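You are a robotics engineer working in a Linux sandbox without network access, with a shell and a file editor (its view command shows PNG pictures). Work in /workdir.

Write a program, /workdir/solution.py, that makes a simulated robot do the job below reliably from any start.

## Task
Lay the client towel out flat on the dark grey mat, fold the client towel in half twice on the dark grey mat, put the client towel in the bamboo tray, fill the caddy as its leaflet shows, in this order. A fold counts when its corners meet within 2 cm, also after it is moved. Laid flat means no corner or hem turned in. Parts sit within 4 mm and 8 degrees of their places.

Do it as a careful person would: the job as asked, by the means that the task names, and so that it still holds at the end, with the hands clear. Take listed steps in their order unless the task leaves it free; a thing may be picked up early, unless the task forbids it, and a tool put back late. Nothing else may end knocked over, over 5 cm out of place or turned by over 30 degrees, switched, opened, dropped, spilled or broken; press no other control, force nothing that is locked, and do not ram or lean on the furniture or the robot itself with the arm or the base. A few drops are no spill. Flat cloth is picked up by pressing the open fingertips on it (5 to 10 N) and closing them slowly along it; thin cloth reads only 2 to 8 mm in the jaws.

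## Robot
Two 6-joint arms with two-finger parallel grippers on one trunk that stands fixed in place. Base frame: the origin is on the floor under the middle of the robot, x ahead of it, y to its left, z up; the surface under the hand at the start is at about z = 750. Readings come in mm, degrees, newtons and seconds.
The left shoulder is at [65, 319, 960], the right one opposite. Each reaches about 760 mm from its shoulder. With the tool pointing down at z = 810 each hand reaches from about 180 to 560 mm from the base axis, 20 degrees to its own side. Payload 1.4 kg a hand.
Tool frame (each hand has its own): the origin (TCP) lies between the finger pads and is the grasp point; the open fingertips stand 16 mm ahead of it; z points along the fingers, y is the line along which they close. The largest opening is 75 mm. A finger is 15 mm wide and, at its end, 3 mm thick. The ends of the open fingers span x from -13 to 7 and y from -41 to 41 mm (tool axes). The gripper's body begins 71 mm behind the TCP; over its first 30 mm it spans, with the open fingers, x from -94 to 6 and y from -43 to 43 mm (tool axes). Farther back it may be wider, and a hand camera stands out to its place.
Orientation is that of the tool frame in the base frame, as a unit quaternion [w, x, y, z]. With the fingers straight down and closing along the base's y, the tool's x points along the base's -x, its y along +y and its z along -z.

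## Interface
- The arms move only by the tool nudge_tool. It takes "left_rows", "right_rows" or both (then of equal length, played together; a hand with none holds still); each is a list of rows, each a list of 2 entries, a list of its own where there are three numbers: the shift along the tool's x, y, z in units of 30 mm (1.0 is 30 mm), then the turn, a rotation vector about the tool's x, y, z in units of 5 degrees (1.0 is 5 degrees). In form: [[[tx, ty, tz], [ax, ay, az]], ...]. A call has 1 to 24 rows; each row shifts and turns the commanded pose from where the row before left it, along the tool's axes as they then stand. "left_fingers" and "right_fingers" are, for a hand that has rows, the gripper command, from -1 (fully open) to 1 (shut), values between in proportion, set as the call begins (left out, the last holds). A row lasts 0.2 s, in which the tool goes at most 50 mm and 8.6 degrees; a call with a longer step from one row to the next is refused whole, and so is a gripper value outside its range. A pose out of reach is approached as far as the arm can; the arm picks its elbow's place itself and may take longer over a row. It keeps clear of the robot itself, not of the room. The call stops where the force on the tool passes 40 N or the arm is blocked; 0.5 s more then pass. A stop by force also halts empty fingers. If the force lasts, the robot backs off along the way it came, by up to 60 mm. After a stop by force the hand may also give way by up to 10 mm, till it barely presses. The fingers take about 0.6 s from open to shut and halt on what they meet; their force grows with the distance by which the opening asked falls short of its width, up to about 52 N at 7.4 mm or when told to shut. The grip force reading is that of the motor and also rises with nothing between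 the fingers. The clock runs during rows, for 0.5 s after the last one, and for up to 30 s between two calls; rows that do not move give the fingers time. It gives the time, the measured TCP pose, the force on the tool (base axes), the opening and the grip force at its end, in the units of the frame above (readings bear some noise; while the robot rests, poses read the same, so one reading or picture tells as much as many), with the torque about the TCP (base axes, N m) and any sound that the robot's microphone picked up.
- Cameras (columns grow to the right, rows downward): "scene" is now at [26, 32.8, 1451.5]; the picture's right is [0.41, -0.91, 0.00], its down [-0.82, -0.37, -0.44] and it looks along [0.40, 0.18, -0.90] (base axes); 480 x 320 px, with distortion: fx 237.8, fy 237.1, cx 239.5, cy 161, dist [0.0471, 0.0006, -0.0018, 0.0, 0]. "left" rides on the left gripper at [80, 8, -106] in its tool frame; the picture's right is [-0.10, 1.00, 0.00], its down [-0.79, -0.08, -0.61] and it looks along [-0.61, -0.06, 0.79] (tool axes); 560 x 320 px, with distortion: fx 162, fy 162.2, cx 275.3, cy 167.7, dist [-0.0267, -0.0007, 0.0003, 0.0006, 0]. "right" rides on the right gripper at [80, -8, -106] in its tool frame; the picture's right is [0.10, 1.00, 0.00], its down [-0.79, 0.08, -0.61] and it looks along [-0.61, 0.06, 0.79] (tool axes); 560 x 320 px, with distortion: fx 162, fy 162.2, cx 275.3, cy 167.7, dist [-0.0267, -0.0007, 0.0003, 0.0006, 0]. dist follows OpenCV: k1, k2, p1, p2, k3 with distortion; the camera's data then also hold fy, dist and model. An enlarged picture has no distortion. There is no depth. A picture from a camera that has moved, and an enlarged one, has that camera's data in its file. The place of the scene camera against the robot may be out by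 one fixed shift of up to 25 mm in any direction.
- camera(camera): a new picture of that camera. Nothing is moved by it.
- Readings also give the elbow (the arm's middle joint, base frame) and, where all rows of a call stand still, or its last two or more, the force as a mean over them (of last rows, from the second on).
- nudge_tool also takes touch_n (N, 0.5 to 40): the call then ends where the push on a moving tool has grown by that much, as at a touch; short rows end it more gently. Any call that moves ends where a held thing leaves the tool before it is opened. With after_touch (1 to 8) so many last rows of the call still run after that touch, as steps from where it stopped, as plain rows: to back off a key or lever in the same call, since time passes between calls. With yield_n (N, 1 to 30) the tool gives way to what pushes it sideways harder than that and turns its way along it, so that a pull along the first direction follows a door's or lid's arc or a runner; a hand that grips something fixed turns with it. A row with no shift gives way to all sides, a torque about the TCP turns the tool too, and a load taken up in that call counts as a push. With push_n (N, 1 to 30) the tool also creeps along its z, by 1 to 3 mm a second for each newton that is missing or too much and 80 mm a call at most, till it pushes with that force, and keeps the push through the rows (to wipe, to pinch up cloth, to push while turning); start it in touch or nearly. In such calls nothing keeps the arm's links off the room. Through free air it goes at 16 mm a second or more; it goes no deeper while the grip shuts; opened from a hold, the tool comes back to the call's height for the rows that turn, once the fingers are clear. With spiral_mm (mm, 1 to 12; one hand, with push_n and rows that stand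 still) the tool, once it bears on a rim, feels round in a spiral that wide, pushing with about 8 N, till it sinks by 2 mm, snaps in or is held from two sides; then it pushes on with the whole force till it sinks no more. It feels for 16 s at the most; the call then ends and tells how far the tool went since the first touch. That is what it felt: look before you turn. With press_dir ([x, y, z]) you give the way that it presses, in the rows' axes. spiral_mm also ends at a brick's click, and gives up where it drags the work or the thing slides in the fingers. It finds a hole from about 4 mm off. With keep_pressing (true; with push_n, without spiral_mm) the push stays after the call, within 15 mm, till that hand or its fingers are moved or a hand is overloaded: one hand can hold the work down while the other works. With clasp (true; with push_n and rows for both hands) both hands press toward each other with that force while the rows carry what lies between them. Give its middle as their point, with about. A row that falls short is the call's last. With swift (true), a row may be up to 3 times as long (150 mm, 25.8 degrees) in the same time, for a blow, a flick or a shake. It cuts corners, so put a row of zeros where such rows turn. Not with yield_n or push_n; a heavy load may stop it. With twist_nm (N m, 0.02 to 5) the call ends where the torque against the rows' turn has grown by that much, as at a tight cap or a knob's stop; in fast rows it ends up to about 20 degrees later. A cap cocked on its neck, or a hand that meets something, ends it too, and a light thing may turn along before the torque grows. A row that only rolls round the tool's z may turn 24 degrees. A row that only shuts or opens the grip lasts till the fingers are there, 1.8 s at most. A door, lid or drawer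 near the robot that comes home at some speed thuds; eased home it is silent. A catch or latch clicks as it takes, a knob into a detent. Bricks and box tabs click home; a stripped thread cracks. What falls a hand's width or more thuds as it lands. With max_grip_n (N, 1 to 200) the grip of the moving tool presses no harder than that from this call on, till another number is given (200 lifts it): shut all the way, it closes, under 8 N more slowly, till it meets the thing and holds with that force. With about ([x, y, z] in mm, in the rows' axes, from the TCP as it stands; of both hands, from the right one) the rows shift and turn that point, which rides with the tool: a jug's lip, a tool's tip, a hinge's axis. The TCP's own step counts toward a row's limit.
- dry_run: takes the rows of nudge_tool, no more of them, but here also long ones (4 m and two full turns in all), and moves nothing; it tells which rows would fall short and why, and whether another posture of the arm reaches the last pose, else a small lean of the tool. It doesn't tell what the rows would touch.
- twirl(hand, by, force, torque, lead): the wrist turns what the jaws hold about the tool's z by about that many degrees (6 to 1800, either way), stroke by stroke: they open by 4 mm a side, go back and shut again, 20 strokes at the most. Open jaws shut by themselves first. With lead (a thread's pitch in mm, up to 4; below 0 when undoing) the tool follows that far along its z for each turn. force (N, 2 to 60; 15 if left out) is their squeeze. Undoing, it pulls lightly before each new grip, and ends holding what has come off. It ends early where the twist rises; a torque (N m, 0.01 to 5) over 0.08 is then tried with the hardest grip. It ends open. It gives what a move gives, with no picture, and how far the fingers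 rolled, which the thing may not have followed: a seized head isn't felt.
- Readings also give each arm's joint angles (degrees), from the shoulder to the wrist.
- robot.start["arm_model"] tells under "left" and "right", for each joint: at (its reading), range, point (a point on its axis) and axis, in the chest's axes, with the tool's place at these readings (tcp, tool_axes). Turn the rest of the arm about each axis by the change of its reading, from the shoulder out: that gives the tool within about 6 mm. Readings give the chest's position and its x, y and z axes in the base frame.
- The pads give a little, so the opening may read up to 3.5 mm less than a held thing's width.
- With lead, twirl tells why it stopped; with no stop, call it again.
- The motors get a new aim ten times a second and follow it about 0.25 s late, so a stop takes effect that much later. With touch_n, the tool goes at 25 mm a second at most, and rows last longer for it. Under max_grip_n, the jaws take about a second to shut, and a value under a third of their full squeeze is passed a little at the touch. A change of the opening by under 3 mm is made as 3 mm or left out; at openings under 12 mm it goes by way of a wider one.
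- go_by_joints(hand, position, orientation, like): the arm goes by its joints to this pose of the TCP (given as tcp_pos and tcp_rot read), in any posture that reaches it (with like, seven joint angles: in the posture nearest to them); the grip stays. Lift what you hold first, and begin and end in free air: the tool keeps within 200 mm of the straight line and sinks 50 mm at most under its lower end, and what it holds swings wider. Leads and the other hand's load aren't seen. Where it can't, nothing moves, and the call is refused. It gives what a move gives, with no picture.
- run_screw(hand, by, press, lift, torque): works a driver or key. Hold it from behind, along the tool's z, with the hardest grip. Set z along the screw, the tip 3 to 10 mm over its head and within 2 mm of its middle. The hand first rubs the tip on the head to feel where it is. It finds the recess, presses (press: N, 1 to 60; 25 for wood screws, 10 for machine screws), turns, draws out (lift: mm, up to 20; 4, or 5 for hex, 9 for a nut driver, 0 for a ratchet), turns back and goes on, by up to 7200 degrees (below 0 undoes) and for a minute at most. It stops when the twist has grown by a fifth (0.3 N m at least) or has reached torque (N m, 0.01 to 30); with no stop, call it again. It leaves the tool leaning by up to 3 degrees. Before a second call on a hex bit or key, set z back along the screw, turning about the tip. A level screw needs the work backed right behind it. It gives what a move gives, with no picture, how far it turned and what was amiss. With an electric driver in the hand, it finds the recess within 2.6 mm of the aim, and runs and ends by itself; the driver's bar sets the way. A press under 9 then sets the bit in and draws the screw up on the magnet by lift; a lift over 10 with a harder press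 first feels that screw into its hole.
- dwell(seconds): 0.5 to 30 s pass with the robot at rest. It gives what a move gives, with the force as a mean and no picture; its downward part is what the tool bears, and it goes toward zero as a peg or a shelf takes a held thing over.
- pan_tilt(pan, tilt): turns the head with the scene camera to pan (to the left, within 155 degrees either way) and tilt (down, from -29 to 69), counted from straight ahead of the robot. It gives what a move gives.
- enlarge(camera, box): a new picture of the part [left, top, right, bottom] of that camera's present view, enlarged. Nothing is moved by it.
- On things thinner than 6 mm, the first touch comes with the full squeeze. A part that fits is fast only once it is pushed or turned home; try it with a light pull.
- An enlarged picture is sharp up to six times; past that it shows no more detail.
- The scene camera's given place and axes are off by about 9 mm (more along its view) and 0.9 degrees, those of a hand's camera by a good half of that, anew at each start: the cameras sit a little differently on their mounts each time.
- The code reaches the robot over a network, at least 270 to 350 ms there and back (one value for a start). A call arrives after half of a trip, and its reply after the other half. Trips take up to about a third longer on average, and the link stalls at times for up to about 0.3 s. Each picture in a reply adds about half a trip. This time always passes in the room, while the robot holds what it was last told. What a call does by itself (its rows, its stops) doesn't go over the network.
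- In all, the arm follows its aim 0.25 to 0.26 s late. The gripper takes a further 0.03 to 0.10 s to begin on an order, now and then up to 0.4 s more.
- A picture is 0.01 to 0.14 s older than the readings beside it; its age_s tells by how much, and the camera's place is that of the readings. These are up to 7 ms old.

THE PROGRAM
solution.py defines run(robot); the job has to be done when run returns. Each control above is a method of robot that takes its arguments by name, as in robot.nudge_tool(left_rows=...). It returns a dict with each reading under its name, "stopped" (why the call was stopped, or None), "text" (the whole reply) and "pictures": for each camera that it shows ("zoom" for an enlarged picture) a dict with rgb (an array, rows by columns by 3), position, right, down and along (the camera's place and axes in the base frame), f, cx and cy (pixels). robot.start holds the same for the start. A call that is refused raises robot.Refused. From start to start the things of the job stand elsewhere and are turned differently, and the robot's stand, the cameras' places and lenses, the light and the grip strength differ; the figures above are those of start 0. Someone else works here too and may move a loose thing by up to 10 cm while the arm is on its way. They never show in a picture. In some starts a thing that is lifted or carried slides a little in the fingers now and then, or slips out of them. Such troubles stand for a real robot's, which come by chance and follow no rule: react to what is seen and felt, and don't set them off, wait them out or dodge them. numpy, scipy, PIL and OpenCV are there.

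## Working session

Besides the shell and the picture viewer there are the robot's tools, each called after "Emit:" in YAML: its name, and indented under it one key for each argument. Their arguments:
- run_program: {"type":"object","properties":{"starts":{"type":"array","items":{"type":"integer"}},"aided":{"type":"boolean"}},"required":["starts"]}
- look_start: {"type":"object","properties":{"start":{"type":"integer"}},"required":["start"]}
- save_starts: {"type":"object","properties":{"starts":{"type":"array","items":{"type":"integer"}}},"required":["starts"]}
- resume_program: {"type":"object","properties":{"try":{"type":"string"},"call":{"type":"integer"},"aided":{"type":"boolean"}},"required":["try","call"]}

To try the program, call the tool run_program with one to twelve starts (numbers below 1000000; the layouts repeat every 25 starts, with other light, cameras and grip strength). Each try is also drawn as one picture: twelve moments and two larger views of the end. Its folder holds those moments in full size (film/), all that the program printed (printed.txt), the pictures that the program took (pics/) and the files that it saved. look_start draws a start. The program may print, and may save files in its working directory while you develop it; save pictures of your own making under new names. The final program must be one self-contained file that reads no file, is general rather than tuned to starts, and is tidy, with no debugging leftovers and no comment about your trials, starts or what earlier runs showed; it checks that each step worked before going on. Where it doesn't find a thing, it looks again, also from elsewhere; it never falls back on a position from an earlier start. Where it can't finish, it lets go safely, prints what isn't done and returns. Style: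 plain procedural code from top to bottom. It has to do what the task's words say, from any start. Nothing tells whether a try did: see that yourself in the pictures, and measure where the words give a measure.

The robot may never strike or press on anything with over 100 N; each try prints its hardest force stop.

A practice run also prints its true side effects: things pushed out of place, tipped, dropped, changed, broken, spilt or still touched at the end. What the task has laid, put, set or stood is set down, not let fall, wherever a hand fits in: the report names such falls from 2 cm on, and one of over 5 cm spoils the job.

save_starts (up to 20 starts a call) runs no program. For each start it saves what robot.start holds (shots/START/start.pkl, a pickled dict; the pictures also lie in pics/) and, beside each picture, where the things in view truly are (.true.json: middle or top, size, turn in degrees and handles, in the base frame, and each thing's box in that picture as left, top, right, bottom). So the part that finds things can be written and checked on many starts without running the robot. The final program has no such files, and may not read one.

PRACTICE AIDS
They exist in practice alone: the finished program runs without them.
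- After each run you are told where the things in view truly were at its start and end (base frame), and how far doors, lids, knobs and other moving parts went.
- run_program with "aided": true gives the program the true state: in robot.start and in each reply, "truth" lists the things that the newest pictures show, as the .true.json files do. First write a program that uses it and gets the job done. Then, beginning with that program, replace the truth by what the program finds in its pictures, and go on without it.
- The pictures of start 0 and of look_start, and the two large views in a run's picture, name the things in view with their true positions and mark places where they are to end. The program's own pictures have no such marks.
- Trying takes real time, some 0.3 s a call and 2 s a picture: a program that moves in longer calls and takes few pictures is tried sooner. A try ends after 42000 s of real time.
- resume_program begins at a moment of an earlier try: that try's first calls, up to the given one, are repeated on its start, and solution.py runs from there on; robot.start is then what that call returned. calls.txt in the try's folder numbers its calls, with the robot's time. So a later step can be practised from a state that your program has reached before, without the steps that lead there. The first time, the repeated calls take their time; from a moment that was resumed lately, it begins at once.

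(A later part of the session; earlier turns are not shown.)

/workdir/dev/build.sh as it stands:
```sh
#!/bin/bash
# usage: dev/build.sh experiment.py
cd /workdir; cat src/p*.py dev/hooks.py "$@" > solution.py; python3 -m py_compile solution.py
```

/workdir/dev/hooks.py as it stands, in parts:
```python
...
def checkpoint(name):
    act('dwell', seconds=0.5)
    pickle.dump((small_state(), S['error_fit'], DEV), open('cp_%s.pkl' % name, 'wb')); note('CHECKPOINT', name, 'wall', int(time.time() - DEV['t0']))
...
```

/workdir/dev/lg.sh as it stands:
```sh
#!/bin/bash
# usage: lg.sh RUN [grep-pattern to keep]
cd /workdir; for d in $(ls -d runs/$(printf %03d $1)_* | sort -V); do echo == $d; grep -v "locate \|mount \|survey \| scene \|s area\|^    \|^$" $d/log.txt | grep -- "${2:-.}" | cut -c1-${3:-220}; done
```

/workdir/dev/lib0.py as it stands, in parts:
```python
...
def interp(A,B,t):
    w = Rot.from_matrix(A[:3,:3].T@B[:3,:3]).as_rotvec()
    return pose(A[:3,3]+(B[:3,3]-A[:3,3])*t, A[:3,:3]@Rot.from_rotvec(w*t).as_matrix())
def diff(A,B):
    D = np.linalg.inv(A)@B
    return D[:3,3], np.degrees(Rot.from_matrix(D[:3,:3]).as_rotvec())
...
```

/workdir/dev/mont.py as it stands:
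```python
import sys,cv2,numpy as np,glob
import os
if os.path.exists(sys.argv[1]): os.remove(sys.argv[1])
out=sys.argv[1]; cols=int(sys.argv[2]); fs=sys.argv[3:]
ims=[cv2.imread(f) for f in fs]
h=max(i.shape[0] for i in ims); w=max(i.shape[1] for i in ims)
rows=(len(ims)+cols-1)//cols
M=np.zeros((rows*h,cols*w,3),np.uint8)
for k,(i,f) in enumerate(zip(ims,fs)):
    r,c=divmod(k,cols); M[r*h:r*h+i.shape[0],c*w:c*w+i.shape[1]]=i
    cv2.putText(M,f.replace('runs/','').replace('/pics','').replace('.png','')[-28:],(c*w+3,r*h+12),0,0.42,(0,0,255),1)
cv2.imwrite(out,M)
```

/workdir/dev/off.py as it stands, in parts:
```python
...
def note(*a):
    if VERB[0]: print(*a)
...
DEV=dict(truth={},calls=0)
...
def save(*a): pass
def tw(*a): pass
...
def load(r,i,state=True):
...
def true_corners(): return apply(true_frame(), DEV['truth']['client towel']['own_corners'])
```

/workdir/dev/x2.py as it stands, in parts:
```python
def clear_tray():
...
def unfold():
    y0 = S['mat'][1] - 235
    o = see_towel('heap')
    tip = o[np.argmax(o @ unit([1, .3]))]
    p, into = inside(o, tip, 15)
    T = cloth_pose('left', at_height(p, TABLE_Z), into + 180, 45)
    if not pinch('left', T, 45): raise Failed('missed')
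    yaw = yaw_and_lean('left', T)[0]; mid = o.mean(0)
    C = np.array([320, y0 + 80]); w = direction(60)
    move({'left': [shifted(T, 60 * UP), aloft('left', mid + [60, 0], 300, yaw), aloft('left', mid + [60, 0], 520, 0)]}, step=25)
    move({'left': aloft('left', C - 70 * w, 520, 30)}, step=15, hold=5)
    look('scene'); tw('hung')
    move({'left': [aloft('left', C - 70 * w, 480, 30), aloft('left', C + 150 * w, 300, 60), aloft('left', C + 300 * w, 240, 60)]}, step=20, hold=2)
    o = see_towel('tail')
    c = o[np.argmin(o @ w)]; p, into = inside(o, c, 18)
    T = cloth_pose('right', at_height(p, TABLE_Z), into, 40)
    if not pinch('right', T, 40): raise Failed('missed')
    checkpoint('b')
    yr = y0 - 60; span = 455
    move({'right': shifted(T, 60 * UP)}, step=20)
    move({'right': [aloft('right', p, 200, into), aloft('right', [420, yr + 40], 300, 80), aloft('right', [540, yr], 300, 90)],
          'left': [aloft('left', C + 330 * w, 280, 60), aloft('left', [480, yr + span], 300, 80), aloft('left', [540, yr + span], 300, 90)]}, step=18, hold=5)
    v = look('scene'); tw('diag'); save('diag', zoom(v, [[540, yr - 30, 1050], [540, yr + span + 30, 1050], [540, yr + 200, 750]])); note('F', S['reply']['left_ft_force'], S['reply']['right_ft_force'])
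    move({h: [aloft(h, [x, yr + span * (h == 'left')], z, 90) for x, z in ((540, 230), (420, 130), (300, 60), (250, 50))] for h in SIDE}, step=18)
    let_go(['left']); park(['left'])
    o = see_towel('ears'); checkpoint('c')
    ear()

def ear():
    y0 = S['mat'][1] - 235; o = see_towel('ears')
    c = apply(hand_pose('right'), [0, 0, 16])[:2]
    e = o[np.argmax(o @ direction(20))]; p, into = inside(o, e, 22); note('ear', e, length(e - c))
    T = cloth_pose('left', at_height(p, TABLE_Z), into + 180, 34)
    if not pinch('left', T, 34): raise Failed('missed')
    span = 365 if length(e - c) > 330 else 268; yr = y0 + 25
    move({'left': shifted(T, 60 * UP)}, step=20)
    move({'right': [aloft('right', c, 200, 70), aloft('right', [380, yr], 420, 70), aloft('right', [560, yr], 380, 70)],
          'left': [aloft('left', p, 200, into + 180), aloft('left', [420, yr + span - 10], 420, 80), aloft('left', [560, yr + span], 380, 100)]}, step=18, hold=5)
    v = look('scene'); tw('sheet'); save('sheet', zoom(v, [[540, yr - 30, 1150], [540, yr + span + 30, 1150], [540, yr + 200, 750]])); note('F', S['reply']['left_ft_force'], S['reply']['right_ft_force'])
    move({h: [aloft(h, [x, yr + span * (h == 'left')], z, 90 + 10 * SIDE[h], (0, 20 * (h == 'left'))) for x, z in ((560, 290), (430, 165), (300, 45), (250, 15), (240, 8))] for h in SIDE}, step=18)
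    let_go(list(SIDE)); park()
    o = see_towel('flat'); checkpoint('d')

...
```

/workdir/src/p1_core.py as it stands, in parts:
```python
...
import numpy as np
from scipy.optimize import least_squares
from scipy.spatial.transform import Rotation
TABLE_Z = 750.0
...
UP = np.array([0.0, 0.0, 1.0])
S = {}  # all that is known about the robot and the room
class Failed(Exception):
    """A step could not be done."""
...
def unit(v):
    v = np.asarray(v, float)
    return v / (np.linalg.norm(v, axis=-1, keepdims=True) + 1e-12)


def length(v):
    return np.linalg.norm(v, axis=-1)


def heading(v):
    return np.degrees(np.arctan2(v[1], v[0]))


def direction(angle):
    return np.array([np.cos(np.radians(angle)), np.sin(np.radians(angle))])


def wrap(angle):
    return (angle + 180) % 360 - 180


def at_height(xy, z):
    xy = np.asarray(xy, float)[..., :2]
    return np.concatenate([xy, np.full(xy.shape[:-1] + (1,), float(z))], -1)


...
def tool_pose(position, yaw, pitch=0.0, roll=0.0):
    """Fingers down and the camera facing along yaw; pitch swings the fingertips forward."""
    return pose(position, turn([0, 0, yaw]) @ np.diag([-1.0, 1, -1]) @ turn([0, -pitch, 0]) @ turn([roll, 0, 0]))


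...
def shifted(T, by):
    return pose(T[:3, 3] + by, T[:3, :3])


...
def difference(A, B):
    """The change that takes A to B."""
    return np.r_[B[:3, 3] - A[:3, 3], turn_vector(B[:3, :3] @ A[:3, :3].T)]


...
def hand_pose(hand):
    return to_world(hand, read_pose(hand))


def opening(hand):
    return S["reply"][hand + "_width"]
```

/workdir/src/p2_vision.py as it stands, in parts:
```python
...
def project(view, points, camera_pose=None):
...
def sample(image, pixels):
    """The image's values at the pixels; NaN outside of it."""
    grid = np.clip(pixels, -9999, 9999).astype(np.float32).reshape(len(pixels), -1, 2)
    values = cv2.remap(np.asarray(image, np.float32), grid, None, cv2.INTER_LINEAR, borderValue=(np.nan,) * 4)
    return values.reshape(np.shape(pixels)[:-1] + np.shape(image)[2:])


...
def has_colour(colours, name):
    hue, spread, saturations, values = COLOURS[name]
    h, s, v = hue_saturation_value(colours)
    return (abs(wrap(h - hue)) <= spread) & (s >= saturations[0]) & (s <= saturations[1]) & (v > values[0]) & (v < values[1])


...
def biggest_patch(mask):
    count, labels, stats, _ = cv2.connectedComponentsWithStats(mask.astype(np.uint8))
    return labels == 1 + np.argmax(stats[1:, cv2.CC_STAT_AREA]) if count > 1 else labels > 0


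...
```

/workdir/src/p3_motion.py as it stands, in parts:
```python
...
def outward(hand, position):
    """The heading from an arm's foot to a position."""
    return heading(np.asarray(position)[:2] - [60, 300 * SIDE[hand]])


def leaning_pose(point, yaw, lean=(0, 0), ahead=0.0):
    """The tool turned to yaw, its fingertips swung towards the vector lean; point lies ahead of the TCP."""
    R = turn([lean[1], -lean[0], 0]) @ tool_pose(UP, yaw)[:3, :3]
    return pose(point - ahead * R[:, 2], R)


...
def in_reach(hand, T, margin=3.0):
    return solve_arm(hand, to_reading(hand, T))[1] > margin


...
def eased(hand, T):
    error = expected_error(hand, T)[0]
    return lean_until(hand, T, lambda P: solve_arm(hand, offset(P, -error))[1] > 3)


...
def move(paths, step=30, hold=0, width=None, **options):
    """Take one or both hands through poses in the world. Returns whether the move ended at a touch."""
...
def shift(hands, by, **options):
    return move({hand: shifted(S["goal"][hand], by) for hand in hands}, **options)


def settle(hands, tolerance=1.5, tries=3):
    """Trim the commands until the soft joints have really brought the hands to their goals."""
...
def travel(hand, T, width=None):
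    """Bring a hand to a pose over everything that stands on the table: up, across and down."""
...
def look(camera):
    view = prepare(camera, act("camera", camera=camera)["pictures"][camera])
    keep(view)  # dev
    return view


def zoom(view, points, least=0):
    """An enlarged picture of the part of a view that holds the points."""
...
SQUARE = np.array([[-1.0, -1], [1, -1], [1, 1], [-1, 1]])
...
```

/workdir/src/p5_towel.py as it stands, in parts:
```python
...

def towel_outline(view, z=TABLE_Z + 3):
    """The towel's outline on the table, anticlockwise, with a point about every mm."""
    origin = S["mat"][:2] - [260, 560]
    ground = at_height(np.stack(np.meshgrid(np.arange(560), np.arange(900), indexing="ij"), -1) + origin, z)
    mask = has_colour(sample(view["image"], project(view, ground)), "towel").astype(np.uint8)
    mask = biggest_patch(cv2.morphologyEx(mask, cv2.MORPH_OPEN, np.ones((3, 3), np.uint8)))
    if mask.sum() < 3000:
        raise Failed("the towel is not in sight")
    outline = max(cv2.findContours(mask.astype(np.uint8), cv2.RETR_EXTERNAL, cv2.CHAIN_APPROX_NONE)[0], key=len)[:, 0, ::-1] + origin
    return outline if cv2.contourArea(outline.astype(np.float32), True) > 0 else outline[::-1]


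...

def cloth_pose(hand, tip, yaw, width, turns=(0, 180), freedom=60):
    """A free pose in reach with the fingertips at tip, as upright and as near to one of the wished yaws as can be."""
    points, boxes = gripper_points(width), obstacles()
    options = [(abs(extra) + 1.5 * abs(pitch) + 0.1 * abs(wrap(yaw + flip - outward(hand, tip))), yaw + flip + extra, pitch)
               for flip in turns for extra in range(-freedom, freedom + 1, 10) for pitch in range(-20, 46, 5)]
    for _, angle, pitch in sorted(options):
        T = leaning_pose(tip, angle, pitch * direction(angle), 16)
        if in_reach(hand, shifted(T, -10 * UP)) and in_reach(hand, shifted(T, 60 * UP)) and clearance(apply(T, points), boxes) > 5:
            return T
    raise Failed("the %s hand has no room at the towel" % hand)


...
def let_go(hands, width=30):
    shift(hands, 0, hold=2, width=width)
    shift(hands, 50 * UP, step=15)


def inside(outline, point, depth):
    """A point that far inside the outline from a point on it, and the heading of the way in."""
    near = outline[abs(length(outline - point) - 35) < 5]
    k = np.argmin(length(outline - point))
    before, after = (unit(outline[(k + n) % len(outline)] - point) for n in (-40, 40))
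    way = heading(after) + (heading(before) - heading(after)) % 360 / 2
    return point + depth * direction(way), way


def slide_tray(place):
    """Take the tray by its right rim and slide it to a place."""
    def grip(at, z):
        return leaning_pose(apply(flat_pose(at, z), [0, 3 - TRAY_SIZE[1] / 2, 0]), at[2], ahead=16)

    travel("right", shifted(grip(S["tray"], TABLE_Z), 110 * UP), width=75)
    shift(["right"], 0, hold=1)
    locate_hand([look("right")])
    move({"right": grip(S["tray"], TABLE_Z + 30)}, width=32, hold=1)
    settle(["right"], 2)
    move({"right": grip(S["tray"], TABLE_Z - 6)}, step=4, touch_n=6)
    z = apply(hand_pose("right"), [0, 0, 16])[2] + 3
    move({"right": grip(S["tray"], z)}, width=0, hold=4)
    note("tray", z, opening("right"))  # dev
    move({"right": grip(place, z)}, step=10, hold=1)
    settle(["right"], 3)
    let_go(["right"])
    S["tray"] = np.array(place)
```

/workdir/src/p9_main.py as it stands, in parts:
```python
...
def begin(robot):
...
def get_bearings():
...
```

Emit:
resume_program:
  try: "011_start9"
  call: 100
  aided: true

```text
start 9: the program ran to its end; ended at 196 s after 11 calls; force stops 0; side effects: towel tray was pushed out of place; client towel is still touched; picture: runs/012_start9/film.png
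truly, at the start (base frame, mm): client towel middle [300.0, 162.0, 778.0], its own corners [[223.0, 94.0, 753.0], [318.0, 191.0, 753.0], [424.0, 236.0, 753.0], [208.0, 112.0, 773.0]], 18% lying open; dark grey mat top [380.0, 150.0, 750.0], turned -90.0 degrees; bamboo tray top [333.0, -106.0, 754.0], turned -94.0 degrees; manicure caddy middle [488.0, 493.0, 770.0], turned -94.0 degrees; base coat bottle middle [348.0, 523.0, 797.0], turned 9.0 degrees; cherry polish bottle middle [383.0, 418.0, 797.0], turned -44.0 degrees; top coat bottle middle [337.0, 591.0, 797.0], turned 151.0 degrees; nail prep bottle middle [389.0, 588.0, 797.0], turned 160.0 degrees; small oil bottle middle [270.0, 578.0, 797.0], turned 111.0 degrees; hand cream tube middle [313.0, 426.0, 800.0], turned 48.0 degrees; nail dusting brush middle [241.0, 522.0, 796.0], turned 92.0 degrees; bamboo tray middle [333.0, -106.0, 760.0], turned -94.0 degrees; caddy board middle [388.0, 501.0, 754.0], turned -94.0 degrees
truly, at the end (base frame, mm): client towel middle [305.0, 79.0, 759.0], its own corners [[241.0, -155.0, 813.0], [441.0, 161.0, 753.0], [243.0, 325.0, 765.0], [454.0, 5.0, 753.0]], 55% lying open; dark grey mat top [380.0, 150.0, 750.0], turned -90.0 degrees; bamboo tray top [338.0, -219.0, 754.0], turned -96.0 degrees; manicure caddy middle [488.0, 493.0, 770.0], turned -94.0 degrees; base coat bottle middle [348.0, 523.0, 797.0], turned 9.0 degrees; cherry polish bottle middle [383.0, 418.0, 797.0], turned -44.0 degrees; top coat bottle middle [337.0, 591.0, 797.0], turned 151.0 degrees; nail prep bottle middle [389.0, 588.0, 797.0], turned 160.0 degrees; small oil bottle middle [270.0, 578.0, 797.0], turned 111.0 degrees; nail dusting brush middle [241.0, 522.0, 796.0], turned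 92.0 degrees; bamboo tray middle [338.0, -219.0, 760.0], turned -96.0 degrees; caddy board middle [388.0, 501.0, 754.0], turned -94.0 degrees
```

```bash
cd /workdir; dev/lg.sh 12; tail -2 runs/012*/calls.txt; python3 dev/mont.py my/a.png 3 $(ls runs/012_*/s_*.png | grep -v ears)
```

```text
== runs/012_start9
100|178s restored /workdir/runs/011_start9/cp_c.pkl 1.1
102|178s TOWEL ears [[253, -155, 813], [449, 163, 753], [247, 327, 761], [469, 6, 753]] open 0.56 top 813.0 sides [374. 260. 390. 269.]
102|178s ear [450. 165.] 366.71
109|195s pressed [-2.  -0.3  4.5] [-0.5, 0.1, 10.4]
111|195s pinch left [429.1 158.2 766. ] [18.1  0.   0. ] touch [-1.7 -0.3  6.5] shut [-2.5 -2.2  4.9] w 0.0
111|195s Traceback (most recent call last):
  File "solution.py", line 969, in run
  File "solution.py", line 950, in ear
<run_path>.Failed: missed
110 195.3 s camera
111 195.8 s enlarge
```

View /workdir/my/a.png

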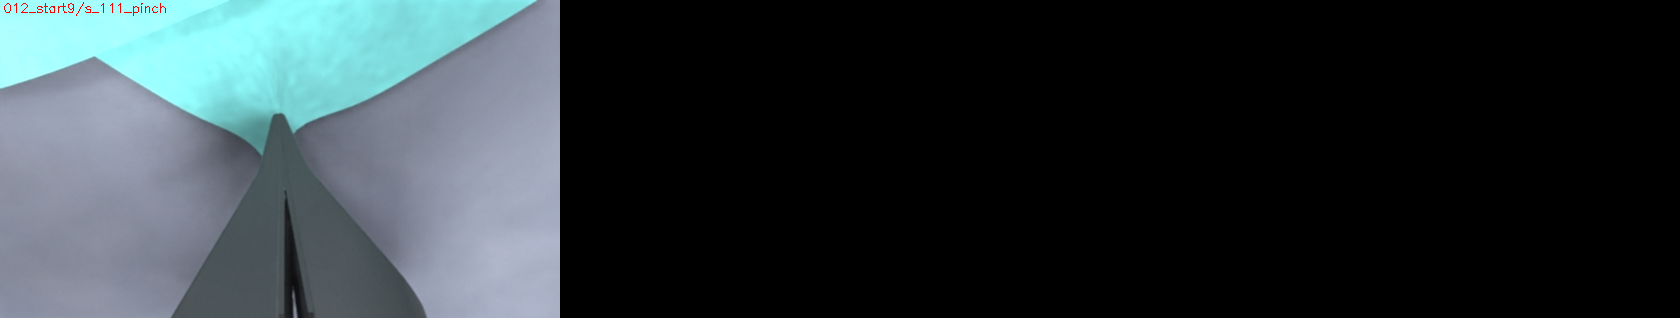

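```bash
cd /workdir && sed -i "s/into + 180, 34)/into + 180, 70)/; s/pinch('left', T, 34)/pinch('left', T, 70)/; s/into, 40)/into, 65)/; s/pinch('right', T, 40)/pinch('right', T, 65)/; s/into + 180, 45)/into + 180, 65)/; s/pinch('left', T, 45)/pinch('left', T, 65)/" dev/x2.py && cat > dev/x3.py <<'E'

def trial(k, kind, width, inset, roll, push=7):
    h = 'left'
    look(h); C = true_corners()[:, :2]; mid = C.mean(0)
    far = C[np.argsort(C[:, 0])[2:]]; far = far[np.argsort(far[:, 1])]
    if kind == 'H':
        s = (.45, .6, .75)[k % 3]; p = far[0] + s * (far[1] - far[0]); into = heading(far[1] - far[0]) + 90; yaw = into + 90
    else:
        p = far[k % 2]; o = C[np.argsort(length(C - p))[1:3]]; into = heading(unit(o - p).sum(0)); yaw = into + (180 if kind == 'R' else 90)
        if abs(wrap(yaw - outward(h, p))) > 100: yaw += 180
    T = leaning_pose(at_height(p + inset * direction(into), TABLE_Z + width / 2 * np.sin(np.radians(roll))), yaw, roll * direction(into), 16)
    if not in_reach(h, T): note('skip', kind, k); return
    move({h: [eased(h, shifted(S['goal'][h], 0)), eased(h, shifted(T, 60 * UP)), shifted(T, 18 * UP)]}, width=width, hold=1); settle([h], 2)
    move({h: shifted(T, -12 * UP)}, step=4, touch_n=6)
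    shift([h], 0, hold=3, push_n=push, keep_pressing=True); b = difference(T, hand_pose(h))[2]
    shift([h], 0, hold=7, width=0, push_n=push); c = difference(T, hand_pose(h))[2]; w = opening(h); w2 = 0
    v = zoom(look(h), hand_pose(h)[:3, 3], 200); txt = '%s%d_%d_%d_%d' % (kind, width, inset, roll, push); save('t' + txt, v)
    if w > 1:
        try:
            shift([h], 40 * UP, step=12, hold=1); w2 = opening(h); save('u' + txt, zoom(look(h), hand_pose(h)[:3, 3], 200)); shift([h], -36 * UP, step=12)
        except Failed: pass
    note('TRIAL', txt, 'z', b, c, 'w', w, w2)
    let_go([h], width)

def study():
    V = [('R', 75, 20, 0), ('R', 60, 15, 0), ('H', 75, 45, 0), ('H', 75, 20, 0), ('H', 75, 10, 6), ('H', 50, 30, 0), ('H', 50, 12, 0), ('H', 50, 10, 8),
         ('H', 75, 20, 6), ('H', 40, 12, 25), ('T', 75, 20, 0), ('T', 60, 15, 7), ('H', 75, 20, 0, 14), ('H', 75, 20, 0, 3), ('R', 75, 55, 0), ('H', 60, 15, 15)]
    travel('left', tool_pose([450, S['mat'][1], 860], 0))
    n = int(S['caddy'][0]) % 16
    for k, v in enumerate(V[n:] + V[:n]): trial(k, *v)

def run(robot):
    begin(robot)
    try:
        get_bearings(); clear_tray(); checkpoint('a'); unfold(); study()
    except Exception:
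        note(traceback.format_exc()[-400:])
E
dev/build.sh dev/x2.py dev/x3.py
```

```text
(no output)
```

Emit:
run_program:
  starts: [7,15,19]
  aided: true

```text
start 7: the program ran to its end; ended at 384 s after 219 calls; force stops 0; side effects: none; picture: runs/013_start7/film.png
truly, at the start (base frame, mm): client towel middle [303.0, 175.0, 779.0], its own corners [[186.0, 153.0, 753.0], [329.0, 190.0, 753.0], [443.0, 201.0, 753.0], [196.0, 166.0, 789.0]], 19% lying open; dark grey mat top [380.0, 250.0, 750.0], turned -90.0 degrees; bamboo tray top [349.0, -90.0, 754.0], turned -85.0 degrees; manicure caddy middle [488.0, 588.0, 770.0], turned -97.0 degrees; base coat bottle middle [385.0, 559.0, 797.0], turned 157.0 degrees; cherry polish bottle middle [313.0, 498.0, 797.0], turned 143.0 degrees; top coat bottle middle [311.0, 659.0, 797.0], turned -167.0 degrees; nail prep bottle middle [299.0, 568.0, 797.0], turned 167.0 degrees; small oil bottle middle [228.0, 609.0, 797.0], turned -3.0 degrees; hand cream tube middle [379.0, 512.0, 800.0], turned 168.0 degrees; nail dusting brush middle [385.0, 728.0, 765.0], turned -1.0 degrees; bamboo tray middle [349.0, -90.0, 760.0], turned -85.0 degrees; caddy board middle [383.0, 586.0, 754.0], turned -96.0 degrees
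truly, at the end (base frame, mm): client towel middle [337.0, 257.0, 759.0], its own corners [[213.0, 44.0, 756.0], [251.0, 380.0, 756.0], [492.0, 429.0, 753.0], [339.0, 297.0, 770.0]], 45% lying open; dark grey mat top [380.0, 250.0, 750.0], turned -90.0 degrees; bamboo tray top [348.0, -121.0, 754.0], turned -85.0 degrees; manicure caddy middle [488.0, 588.0, 770.0], turned -97.0 degrees; cherry polish bottle middle [313.0, 498.0, 797.0], turned 143.0 degrees; hand cream tube middle [379.0, 512.0, 800.0], turned 168.0 degrees; caddy board middle [383.0, 586.0, 754.0], turned -96.0 degrees; bamboo tray middle [348.0, -121.0, 760.0], turned -85.0 degrees; caddy leaflet middle [720.0, 534.0, 883.0], turned -91.0 degrees

start 15: the program ran to its end; ended at 619 s after 353 calls; force stops 0; side effects: towel tray was pushed out of place; picture: runs/013_start15/film.png
truly, at the start (base frame, mm): client towel middle [313.0, 223.0, 778.0], its own corners [[240.0, 147.0, 753.0], [326.0, 251.0, 753.0], [430.0, 317.0, 753.0], [229.0, 158.0, 783.0]], 19% lying open; dark grey mat top [380.0, 250.0, 750.0], turned -90.0 degrees; bamboo tray top [392.0, -67.0, 754.0], turned -117.0 degrees; manicure caddy middle [459.0, 583.0, 770.0], turned -81.0 degrees; base coat bottle middle [212.0, 706.0, 797.0], turned -126.0 degrees; cherry polish bottle middle [353.0, 546.0, 797.0], turned -92.0 degrees; top coat bottle middle [297.0, 691.0, 797.0], turned 91.0 degrees; nail prep bottle middle [357.0, 678.0, 797.0], turned -92.0 degrees; small oil bottle middle [204.0, 549.0, 797.0], turned 54.0 degrees; hand cream tube middle [293.0, 624.0, 800.0], turned -178.0 degrees; nail dusting brush middle [355.0, 612.0, 796.0], turned -92.0 degrees; bamboo tray middle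 [392.0, -67.0, 760.0], turned -117.0 degrees; caddy board middle [365.0, 611.0, 754.0], turned -92.0 degrees
truly, at the end (base frame, mm): client towel middle [418.0, 227.0, 757.0], its own corners [[295.0, 57.0, 753.0], [265.0, 388.0, 755.0], [477.0, 394.0, 754.0], [519.0, 33.0, 753.0]], 74% lying open; dark grey mat top [380.0, 250.0, 750.0], turned -90.0 degrees; bamboo tray top [397.0, -156.0, 754.0], turned -118.0 degrees; manicure caddy middle [459.0, 583.0, 770.0], turned -81.0 degrees; base coat bottle middle [212.0, 706.0, 797.0], turned -126.0 degrees; cherry polish bottle middle [353.0, 546.0, 797.0], turned -92.0 degrees; top coat bottle middle [297.0, 691.0, 797.0], turned 91.0 degrees; nail prep bottle middle [357.0, 678.0, 797.0], turned -92.0 degrees; small oil bottle middle [204.0, 549.0, 797.0], turned 54.0 degrees; hand cream tube middle [293.0, 624.0, 800.0], turned -178.0 degrees; nail dusting brush middle [355.0, 612.0, 796.0], turned -92.0 degrees; bamboo tray middle [397.0, -156.0, 760.0], turned -118.0 degrees; caddy board middle [365.0, 611.0, 754.0], turned -92.0 degrees; caddy leaflet middle [718.0, 545.0, 883.0], turned -83.0 degrees

start 19: the program ran to its end; ended at 368 s after 219 calls; force stops 0; side effects: towel tray was pushed out of place; picture: runs/013_start19/film.png
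truly, at the start (base frame, mm): client towel middle [301.0, 191.0, 779.0], its own corners [[218.0, 129.0, 753.0], [320.0, 218.0, 753.0], [421.0, 263.0, 753.0], [203.0, 151.0, 786.0]], 18% lying open; dark grey mat top [380.0, 250.0, 750.0], turned -90.0 degrees; bamboo tray top [317.0, -33.0, 754.0], turned -87.0 degrees; manicure caddy middle [462.0, 565.0, 770.0], turned -92.0 degrees; base coat bottle middle [234.0, 579.0, 797.0], turned 126.0 degrees; cherry polish bottle middle [332.0, 500.0, 797.0], turned 130.0 degrees; top coat bottle middle [462.0, 762.0, 764.0], turned -179.0 degrees; nail prep bottle middle [321.0, 690.0, 797.0], turned 47.0 degrees; small oil bottle middle [210.0, 632.0, 797.0], turned -153.0 degrees; hand cream tube middle [360.0, 575.0, 800.0], turned 8.0 degrees; nail dusting brush middle [219.0, 511.0, 796.0], turned -141.0 degrees; bamboo tray middle [317.0, -33.0, 760.0], turned -87.0 degrees; caddy board middle [366.0, 600.0, 754.0], turned -88.0 degrees
truly, at the end (base frame, mm): client towel middle [342.0, 282.0, 763.0], its own corners [[249.0, 48.0, 766.0], [304.0, 421.0, 757.0], [506.0, 446.0, 763.0], [348.0, 311.0, 789.0]], 40% lying open; dark grey mat top [380.0, 250.0, 750.0], turned -90.0 degrees; bamboo tray top [314.0, -114.0, 754.0], turned -88.0 degrees; manicure caddy middle [462.0, 565.0, 770.0], turned -92.0 degrees; base coat bottle middle [234.0, 579.0, 797.0], turned 126.0 degrees; cherry polish bottle middle [332.0, 500.0, 797.0], turned 130.0 degrees; top coat bottle middle [462.0, 762.0, 764.0], turned -179.0 degrees; nail prep bottle middle [321.0, 690.0, 797.0], turned 47.0 degrees; small oil bottle middle [210.0, 632.0, 797.0], turned -153.0 degrees; hand cream tube middle [360.0, 575.0, 800.0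], turned 8.0 degrees; nail dusting brush middle [219.0, 511.0, 796.0], turned -141.0 degrees; caddy board middle [366.0, 600.0, 754.0], turned -88.0 degrees; bamboo tray middle [314.0, -114.0, 760.0], turned -88.0 degrees; caddy leaflet middle [673.0, 665.0, 883.0], turned -82.0 degrees
```

```bash
cd /workdir; dev/lg.sh 13 "flat\|sheet\|TRIAL\|Fail\|STOP\|Error\|T d\|pinch" | sed 's/^[0-9]*|[0-9]*s //; s/\] \[.*touch/] touch/'; python3 dev/mont.py my/a.png 3 runs/013_*/s_*sheet.png runs/013_*/s_*flat.png
```

```text
== runs/013_start7
pinch left [415.1 184.6 766. ] touch [0.8 0.3 1.4] shut [1.3 0.9 0.5] w 4.5
pinch right [369.8   1.3 766. ] touch [0.6 0.2 1.4] shut [-0.9 -0.7 -0.4] w 3.5
pinch left [433.  195.2 766. ] touch [-1.1 -0.   4.6] shut [-2.4 -7.5  2.9] w 3.8
TOWEL sheet [[545, 17, 1128], [562, 315, 1126], [554, 377, 888], [572, 232, 1009]] open 0.2 top 1161.0 sides [299.  62. 147. 216.]
TOWEL flat [[226, 7, 753], [223, 275, 778], [457, 400, 758], [336, 247, 766]] open 0.39 top 793.0 sides [268. 265. 195. 265.]
CHECKPOINT d wall 384
TRIAL T75_20_0_7 z 3.99 4.5 w 4.5 4.5
TRIAL T60_15_7_7 z 6.88 3.36 w 0.0 0
TRIAL R75_55_0_7 z 5.69 5.87 w 7.5 4.5
TRIAL R75_20_0_7 z 6.16 6.55 w 4.5 4.2
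TRIAL R60_15_0_7 z 6.14 6.13 w 8.2 8.0
== runs/013_start15
pinch left [414.8 280.1 766. ] touch [0.1 0.5 2.9] shut [ 0.4 -0.6  2.4] w 4.6
pinch right [320.2  48.2 766. ] touch [0.3 1.1 2.3] shut [-1.1  2.9  0.7] w 4.1
pinch left [432.6 227.9 766. ] touch [-0.7 -0.9  2.2] shut [-0.  -1.6  1.4] w 2.9
TOWEL sheet [[531, 3, 1129], [546, 389, 1126], [478, 370, 872], [564, 11, 963]] open 0.22 top 1149.0 sides [386.  71. 370.  34.]
TOWEL flat [[205, 21, 755], [230, 361, 791], [422, 374, 753], [409, -2, 753]] open 0.68 top 795.0 sides [341. 192. 376. 205.]
CHECKPOINT d wall 390
TRIAL T75_20_0_7 z 1.52 2.58 w 4.1 4.1
TRIAL T60_15_7_7 z 5.86 2.9 w 3.4 3.1
TRIAL H75_20_0_14 z 3.19 3.2 w 5.5 5.3
TRIAL H75_20_0_3 z 4.36 4.16 w 4.3 4.3
TRIAL R75_55_0_7 z 2.75 2.45 w 4.8 4.8
TRIAL H60_15_15_7 z 5.46 -3.46 w 0.0 0
TRIAL R75_20_0_7 z 2.1 2.58 w 3.8 3.8
TRIAL R60_15_0_7 z 7.28 7.19 w 4.3 4.3
TRIAL H75_45_0_7 z 3.94 4.37 w 6.0 5.8
TRIAL H75_20_0_7 z 3.36 3.38 w 4.6 4.6
TRIAL H75_10_6_7 z 2.67 0.34 w 5.5 5.5
TRIAL H50_30_0_7 z 4.26 4.41 w 4.8 4.8
TRIAL H50_12_0_7 z 4.1 4.29 w 4.1 3.8
TRIAL H50_10_8_7 z 3.31 0.71 w 4.3 4.3
TRIAL H75_20_6_7 z 3.34 0.22 w 4.1 4.1
== runs/013_start19
pinch left [399.8 228.9 766. ] touch [ 0.4 -1.   2.2] shut [ 0.1 -0.8  1.2] w 3.5
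pinch right [258.2  94.2 766. ] touch [0.1 1.1 0.6] shut [-0.3  2.9 -2.1] w 3.9
pinch left [420.3 220.2 766. ] touch [ 1.8 -0.2  2.2] shut [2.3 0.4 1.4] w 2.3
TOWEL sheet [[534, -7, 1119], [553, 375, 1137], [546, 390, 869], [586, 257, 1038]] open 0.18 top 1154.0 sides [383.  16. 138. 270.]
TOWEL flat [[234, -3, 755], [217, 356, 755], [496, 405, 763], [335, 261, 763]] open 0.45 top 786.0 sides [359. 283. 217. 282.]
CHECKPOINT d wall 398
TRIAL T75_20_0_7 z 7.81 8.13 w 8.7 8.5
TRIAL T60_15_7_7 z 1.42 2.12 w 4.3 4.2
TRIAL R75_55_0_7 z 6.09 6.82 w 9.4 8.2
TRIAL R75_20_0_7 z 6.65 8.22 w 11.1 10.1
TRIAL R60_15_0_7 z 2.5 1.85 w 2.9 2.9
```

View /workdir/my/a.png

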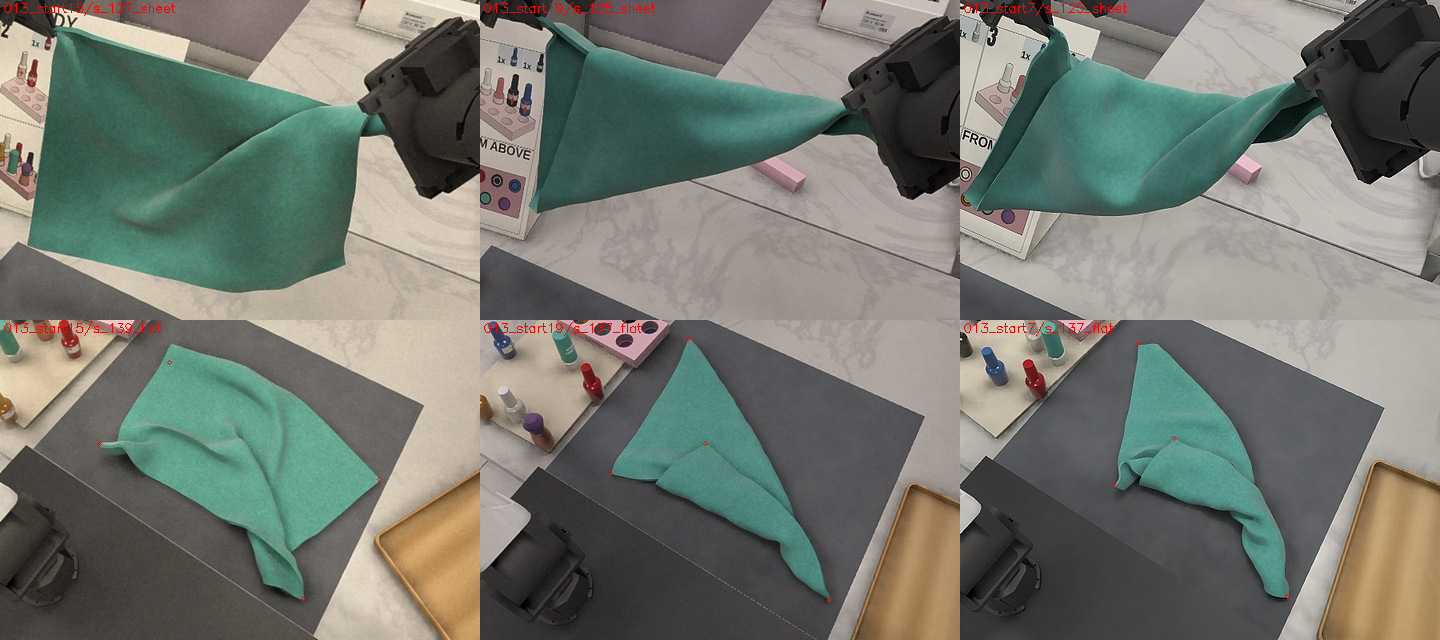

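```bash
cd /workdir && cat > dev/m.sh <<'E'
#!/bin/bash
# usage: m.sh cols scale files...
cd /workdir; c=$1; s=$2; shift; shift; python3 dev/mont.py my/a.png $c "$@" && python3 -c "
import cv2; m=cv2.imread('my/a.png'); cv2.imwrite('my/a.png',cv2.resize(m,None,fx=$s,fy=$s,interpolation=cv2.INTER_AREA))"
E
chmod +x dev/m.sh; dev/m.sh 5 .62 runs/013_start15/s_*_u*.png runs/013_start15/s_*tH75_20_0_7.png runs/013_start15/s_*tH50_12_0_7.png
```

```text
(no output)
```

View /workdir/my/a.png

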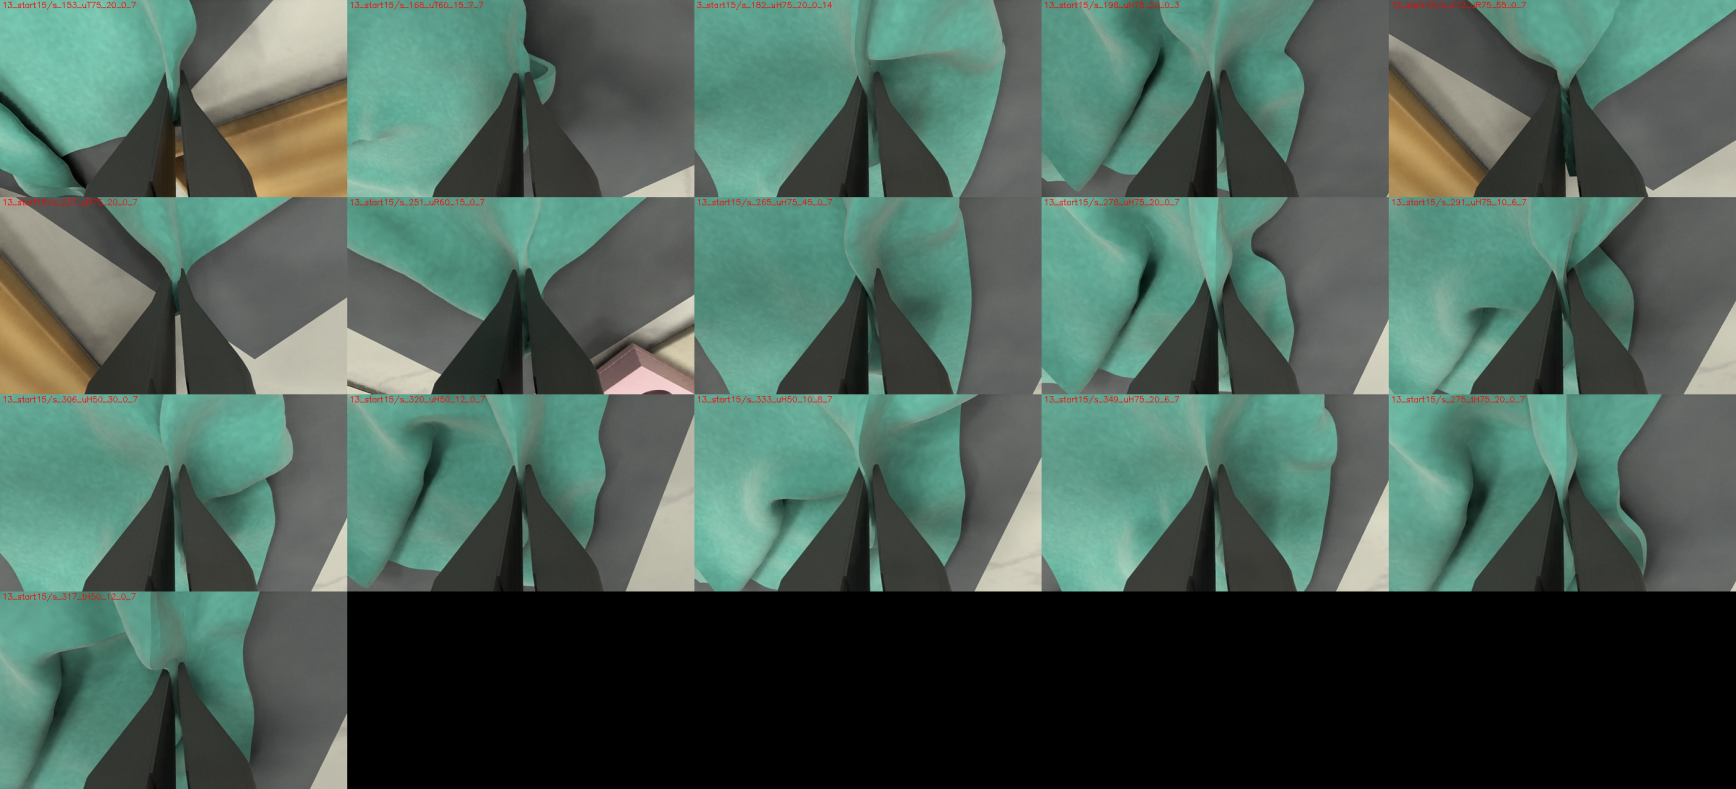

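```bash
cd /workdir && python3 - <<'E'
p='src/p5_towel.py'; s=open(p).read()
a=s.index('def towel_outline'); b=s.index('def cloth_pose')
s=s[:a]+'''TOWEL_SIZE = np.array([280.0, 400.0])


def towel_outline(view, z):
    """The towel's outline at a height, anticlockwise, with a point every mm."""
    origin = np.array([120, -400])
    ground = at_height(np.stack(np.meshgrid(np.arange(600), np.arange(1050), indexing="ij"), -1) + origin, z)
    mask = has_colour(sample(view["image"], project(view, ground)), "towel").astype(np.uint8)
    mask = biggest_patch(cv2.morphologyEx(mask, cv2.MORPH_OPEN, np.ones((3, 3), np.uint8)))
    if mask.sum() < 5000:
        raise Failed("the towel is not in sight")
    rough = max(cv2.findContours(mask.astype(np.uint8), cv2.RETR_EXTERNAL, cv2.CHAIN_APPROX_NONE)[0], key=len)
    rough = gaussian_filter1d(rough[:, 0, ::-1] + origin + 0.0, 1.5, axis=0, mode="wrap")
    rough = rough if cv2.contourArea(rough.astype(np.float32), True) > 0 else rough[::-1]
    way = np.r_[0, np.cumsum(length(np.diff(rough, axis=0)))]
    return np.stack([np.interp(np.arange(way[-1]), way, values) for values in rough.T], 1)


def find_tips(outline):
    """The outline's pointed places, each with its angle and the heading from there into the cloth."""
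    before, after = (heading((np.roll(outline, shift_by, 0) - outline).T) for shift_by in (35, -35))
    angles = (before - after) % 360
    return [{"at": outline[k], "angle": angles[k], "inward": after[k] + angles[k] / 2}
            for k in np.flatnonzero((angles < 135) & (angles == minimum_filter1d(angles, 61, mode="wrap")))]


def see_towel(tag="", z=TABLE_Z + 4):
    view = look("scene")
    view = zoom(view, at_height(towel_outline(view, z)[::10, None] + 30 * SQUARE, z))
    outline = towel_outline(view, z)
    towel = {"view": view, "outline": outline, "tips": find_tips(outline),
             "share": cv2.contourArea(outline.astype(np.float32)) / TOWEL_SIZE.prod()}
    tw(tag); note("SEEN", towel["share"], [(t["at"].round().astype(int).tolist(), int(t["angle"])) for t in towel["tips"]]); save(tag, view, true_corners() if DEV["truth"] else None)  # dev
    return towel


def hem_share(view, a, b):
    """Along how much of the way from a to b a hem shows, on the table or on top of other cloth."""
    across = direction(heading(b - a) + 90)
    strip = np.linspace(a, b, int(length(b - a) / 2))[:, None] + np.arange(-32, 33)[:, None] * across
    colours = np.nan_to_num(sample(view["image"], project(view, at_height(strip, TABLE_Z + 6))))
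    shade = np.log(colours[..., 1] + 0.05) + has_colour(colours, "towel")
    edge = np.minimum(abs(np.gradient(gaussian_filter1d(shade, 1.5, axis=0), axis=1)) / 0.025, 1)
    total = np.where(abs(np.arange(-32, 33)) < 10, 0.0, -99)
    for row in edge:
        total = row + np.maximum(total, maximum_filter1d(total, 3) - 0.2)
    return total[23:42].max() / len(edge)


def long_hems(towel):
    """Pairs of tips (right, left) that may be the ends of a long hem, the likeliest first."""
    found = []
    for a, b in combinations(sorted(towel["tips"], key=lambda tip: length(tip["at"] - [60, -300])), 2):
        share = length(a["at"] - b["at"]) / TOWEL_SIZE[1]
        if 0.8 < share < 1.06:
            bluntness = sum(max(tip["angle"] - 100, 0.3 * (80 - tip["angle"]), 0) for tip in (a, b))
            found.append((hem_share(towel["view"], a["at"], b["at"]) + 0.5 * min(share, 1) - bluntness / 200, a, b))
    return sorted(found, key=lambda hem: -hem[0])


'''+s[b:]
a=s.index('def inside('); b=s.index('def slide_tray')
s=s[:a]+s[b:]
open(p,'w').write(s)
p='src/p1_core.py'; s=open(p).read()
s=s.replace('import cv2\n','from itertools import combinations\n\nimport cv2\n').replace('from scipy.optimize','from scipy.ndimage import gaussian_filter1d, maximum_filter1d, minimum_filter1d\nfrom scipy.optimize')
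open(p,'w').write(s)
E
cat > dev/t6.py <<'E'
exec(open('/workdir/dev/off.py').read())
for f in sorted(sum((glob.glob(a) for a in sys.argv[1:]),[])):
    r='%d_%s'%(int(f.split('/')[1][:3]),f.split('start')[1].split('/')[0]); v=load(r,f.split('s_')[-1][:3] if 0 else os.path.basename(f)[2:5])
    t0=time.time(); o=towel_outline(v,754); t=dict(view=v,tips=find_tips(o)); C=true_corners()[:,:2]
    nm=lambda p:'%d(%d,%d°)'%(np.argmin(length(C-p['at'])),length(C-p['at']).min(),p['angle'])
    print(f[5:],[nm(p) for p in t['tips']],[(round(s,2),nm(a)[0]+nm(b)[0],round(hem_share(v,a['at'],b['at']),2)) for s,a,b in long_hems(t)],round(time.time()-t0,2))
E
python3 dev/t6.py 'runs/01[13]*/s_*ears.png' 'runs/013*/s_*flat.png'; dev/m.sh 3 .8 $(for s in 7 15 19; do ls runs/013_start$s/s_*tail.png; done) $(for s in 7 15 19; do ls runs/013_start$s/s_*ears.png | head -1; done)
```

```text
011_start19/s_099_ears.png ['0(101,92°)', '0(136,104°)', '3(8,76°)', '1(1,101°)', '2(6,55°)'] [(1.45, '02', 0.99), (1.44, '32', 0.99), (0.87, '02', 0.43)] 0.24
011_start9/s_099_ears.png ['0(72,81°)', '0(118,126°)', '3(0,99°)', '1(0,102°)', '2(3,70°)'] [(1.48, '02', 1.0), (1.47, '32', 1.0)] 0.15
013_start15/s_109_ears.png ['0(93,71°)', '3(3,116°)', '1(0,102°)', '2(3,91°)'] [(1.44, '02', 0.97), (1.24, '32', 0.88)] 0.14
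013_start15/s_112_ears.png ['0(93,70°)', '3(3,115°)', '1(0,100°)', '2(2,91°)'] [(1.44, '02', 0.97), (1.25, '32', 0.88)] 0.16
013_start15/s_139_flat.png ['0(0,67°)', '3(0,97°)', '2(38,92°)', '1(12,48°)', '0(51,132°)'] [(1.33, '01', 0.95), (1.2, '32', 0.71), (1.0, '31', 0.54), (0.84, '02', 0.5)] 0.19
013_start19/s_107_ears.png ['0(102,89°)', '0(135,119°)', '3(4,88°)', '1(1,103°)', '2(9,68°)'] [(1.47, '32', 0.99), (1.47, '02', 0.99), (0.82, '02', 0.44)] 0.17
013_start19/s_110_ears.png ['0(102,89°)', '0(135,117°)', '3(8,89°)', '1(0,102°)', '2(8,70°)'] [(1.47, '32', 0.99), (1.47, '02', 0.99), (0.82, '02', 0.42)] 0.18
013_start19/s_137_flat.png ['0(0,48°)', '2(3,61°)', '1(1,91°)'] [(1.37, '01', 0.96)] 0.15
013_start7/s_107_ears.png ['0(91,90°)', '3(85,106°)', '1(0,99°)', '2(1,51°)'] [(1.44, '02', 0.99), (0.97, '32', 0.55)] 0.17
013_start7/s_110_ears.png ['0(91,90°)', '3(85,105°)', '1(0,99°)', '2(1,51°)'] [(1.44, '02', 0.99), (0.98, '32', 0.55)] 0.16
013_start7/s_137_flat.png ['0(7,61°)', '2(5,92°)', '1(8,74°)'] [] 0.13
```

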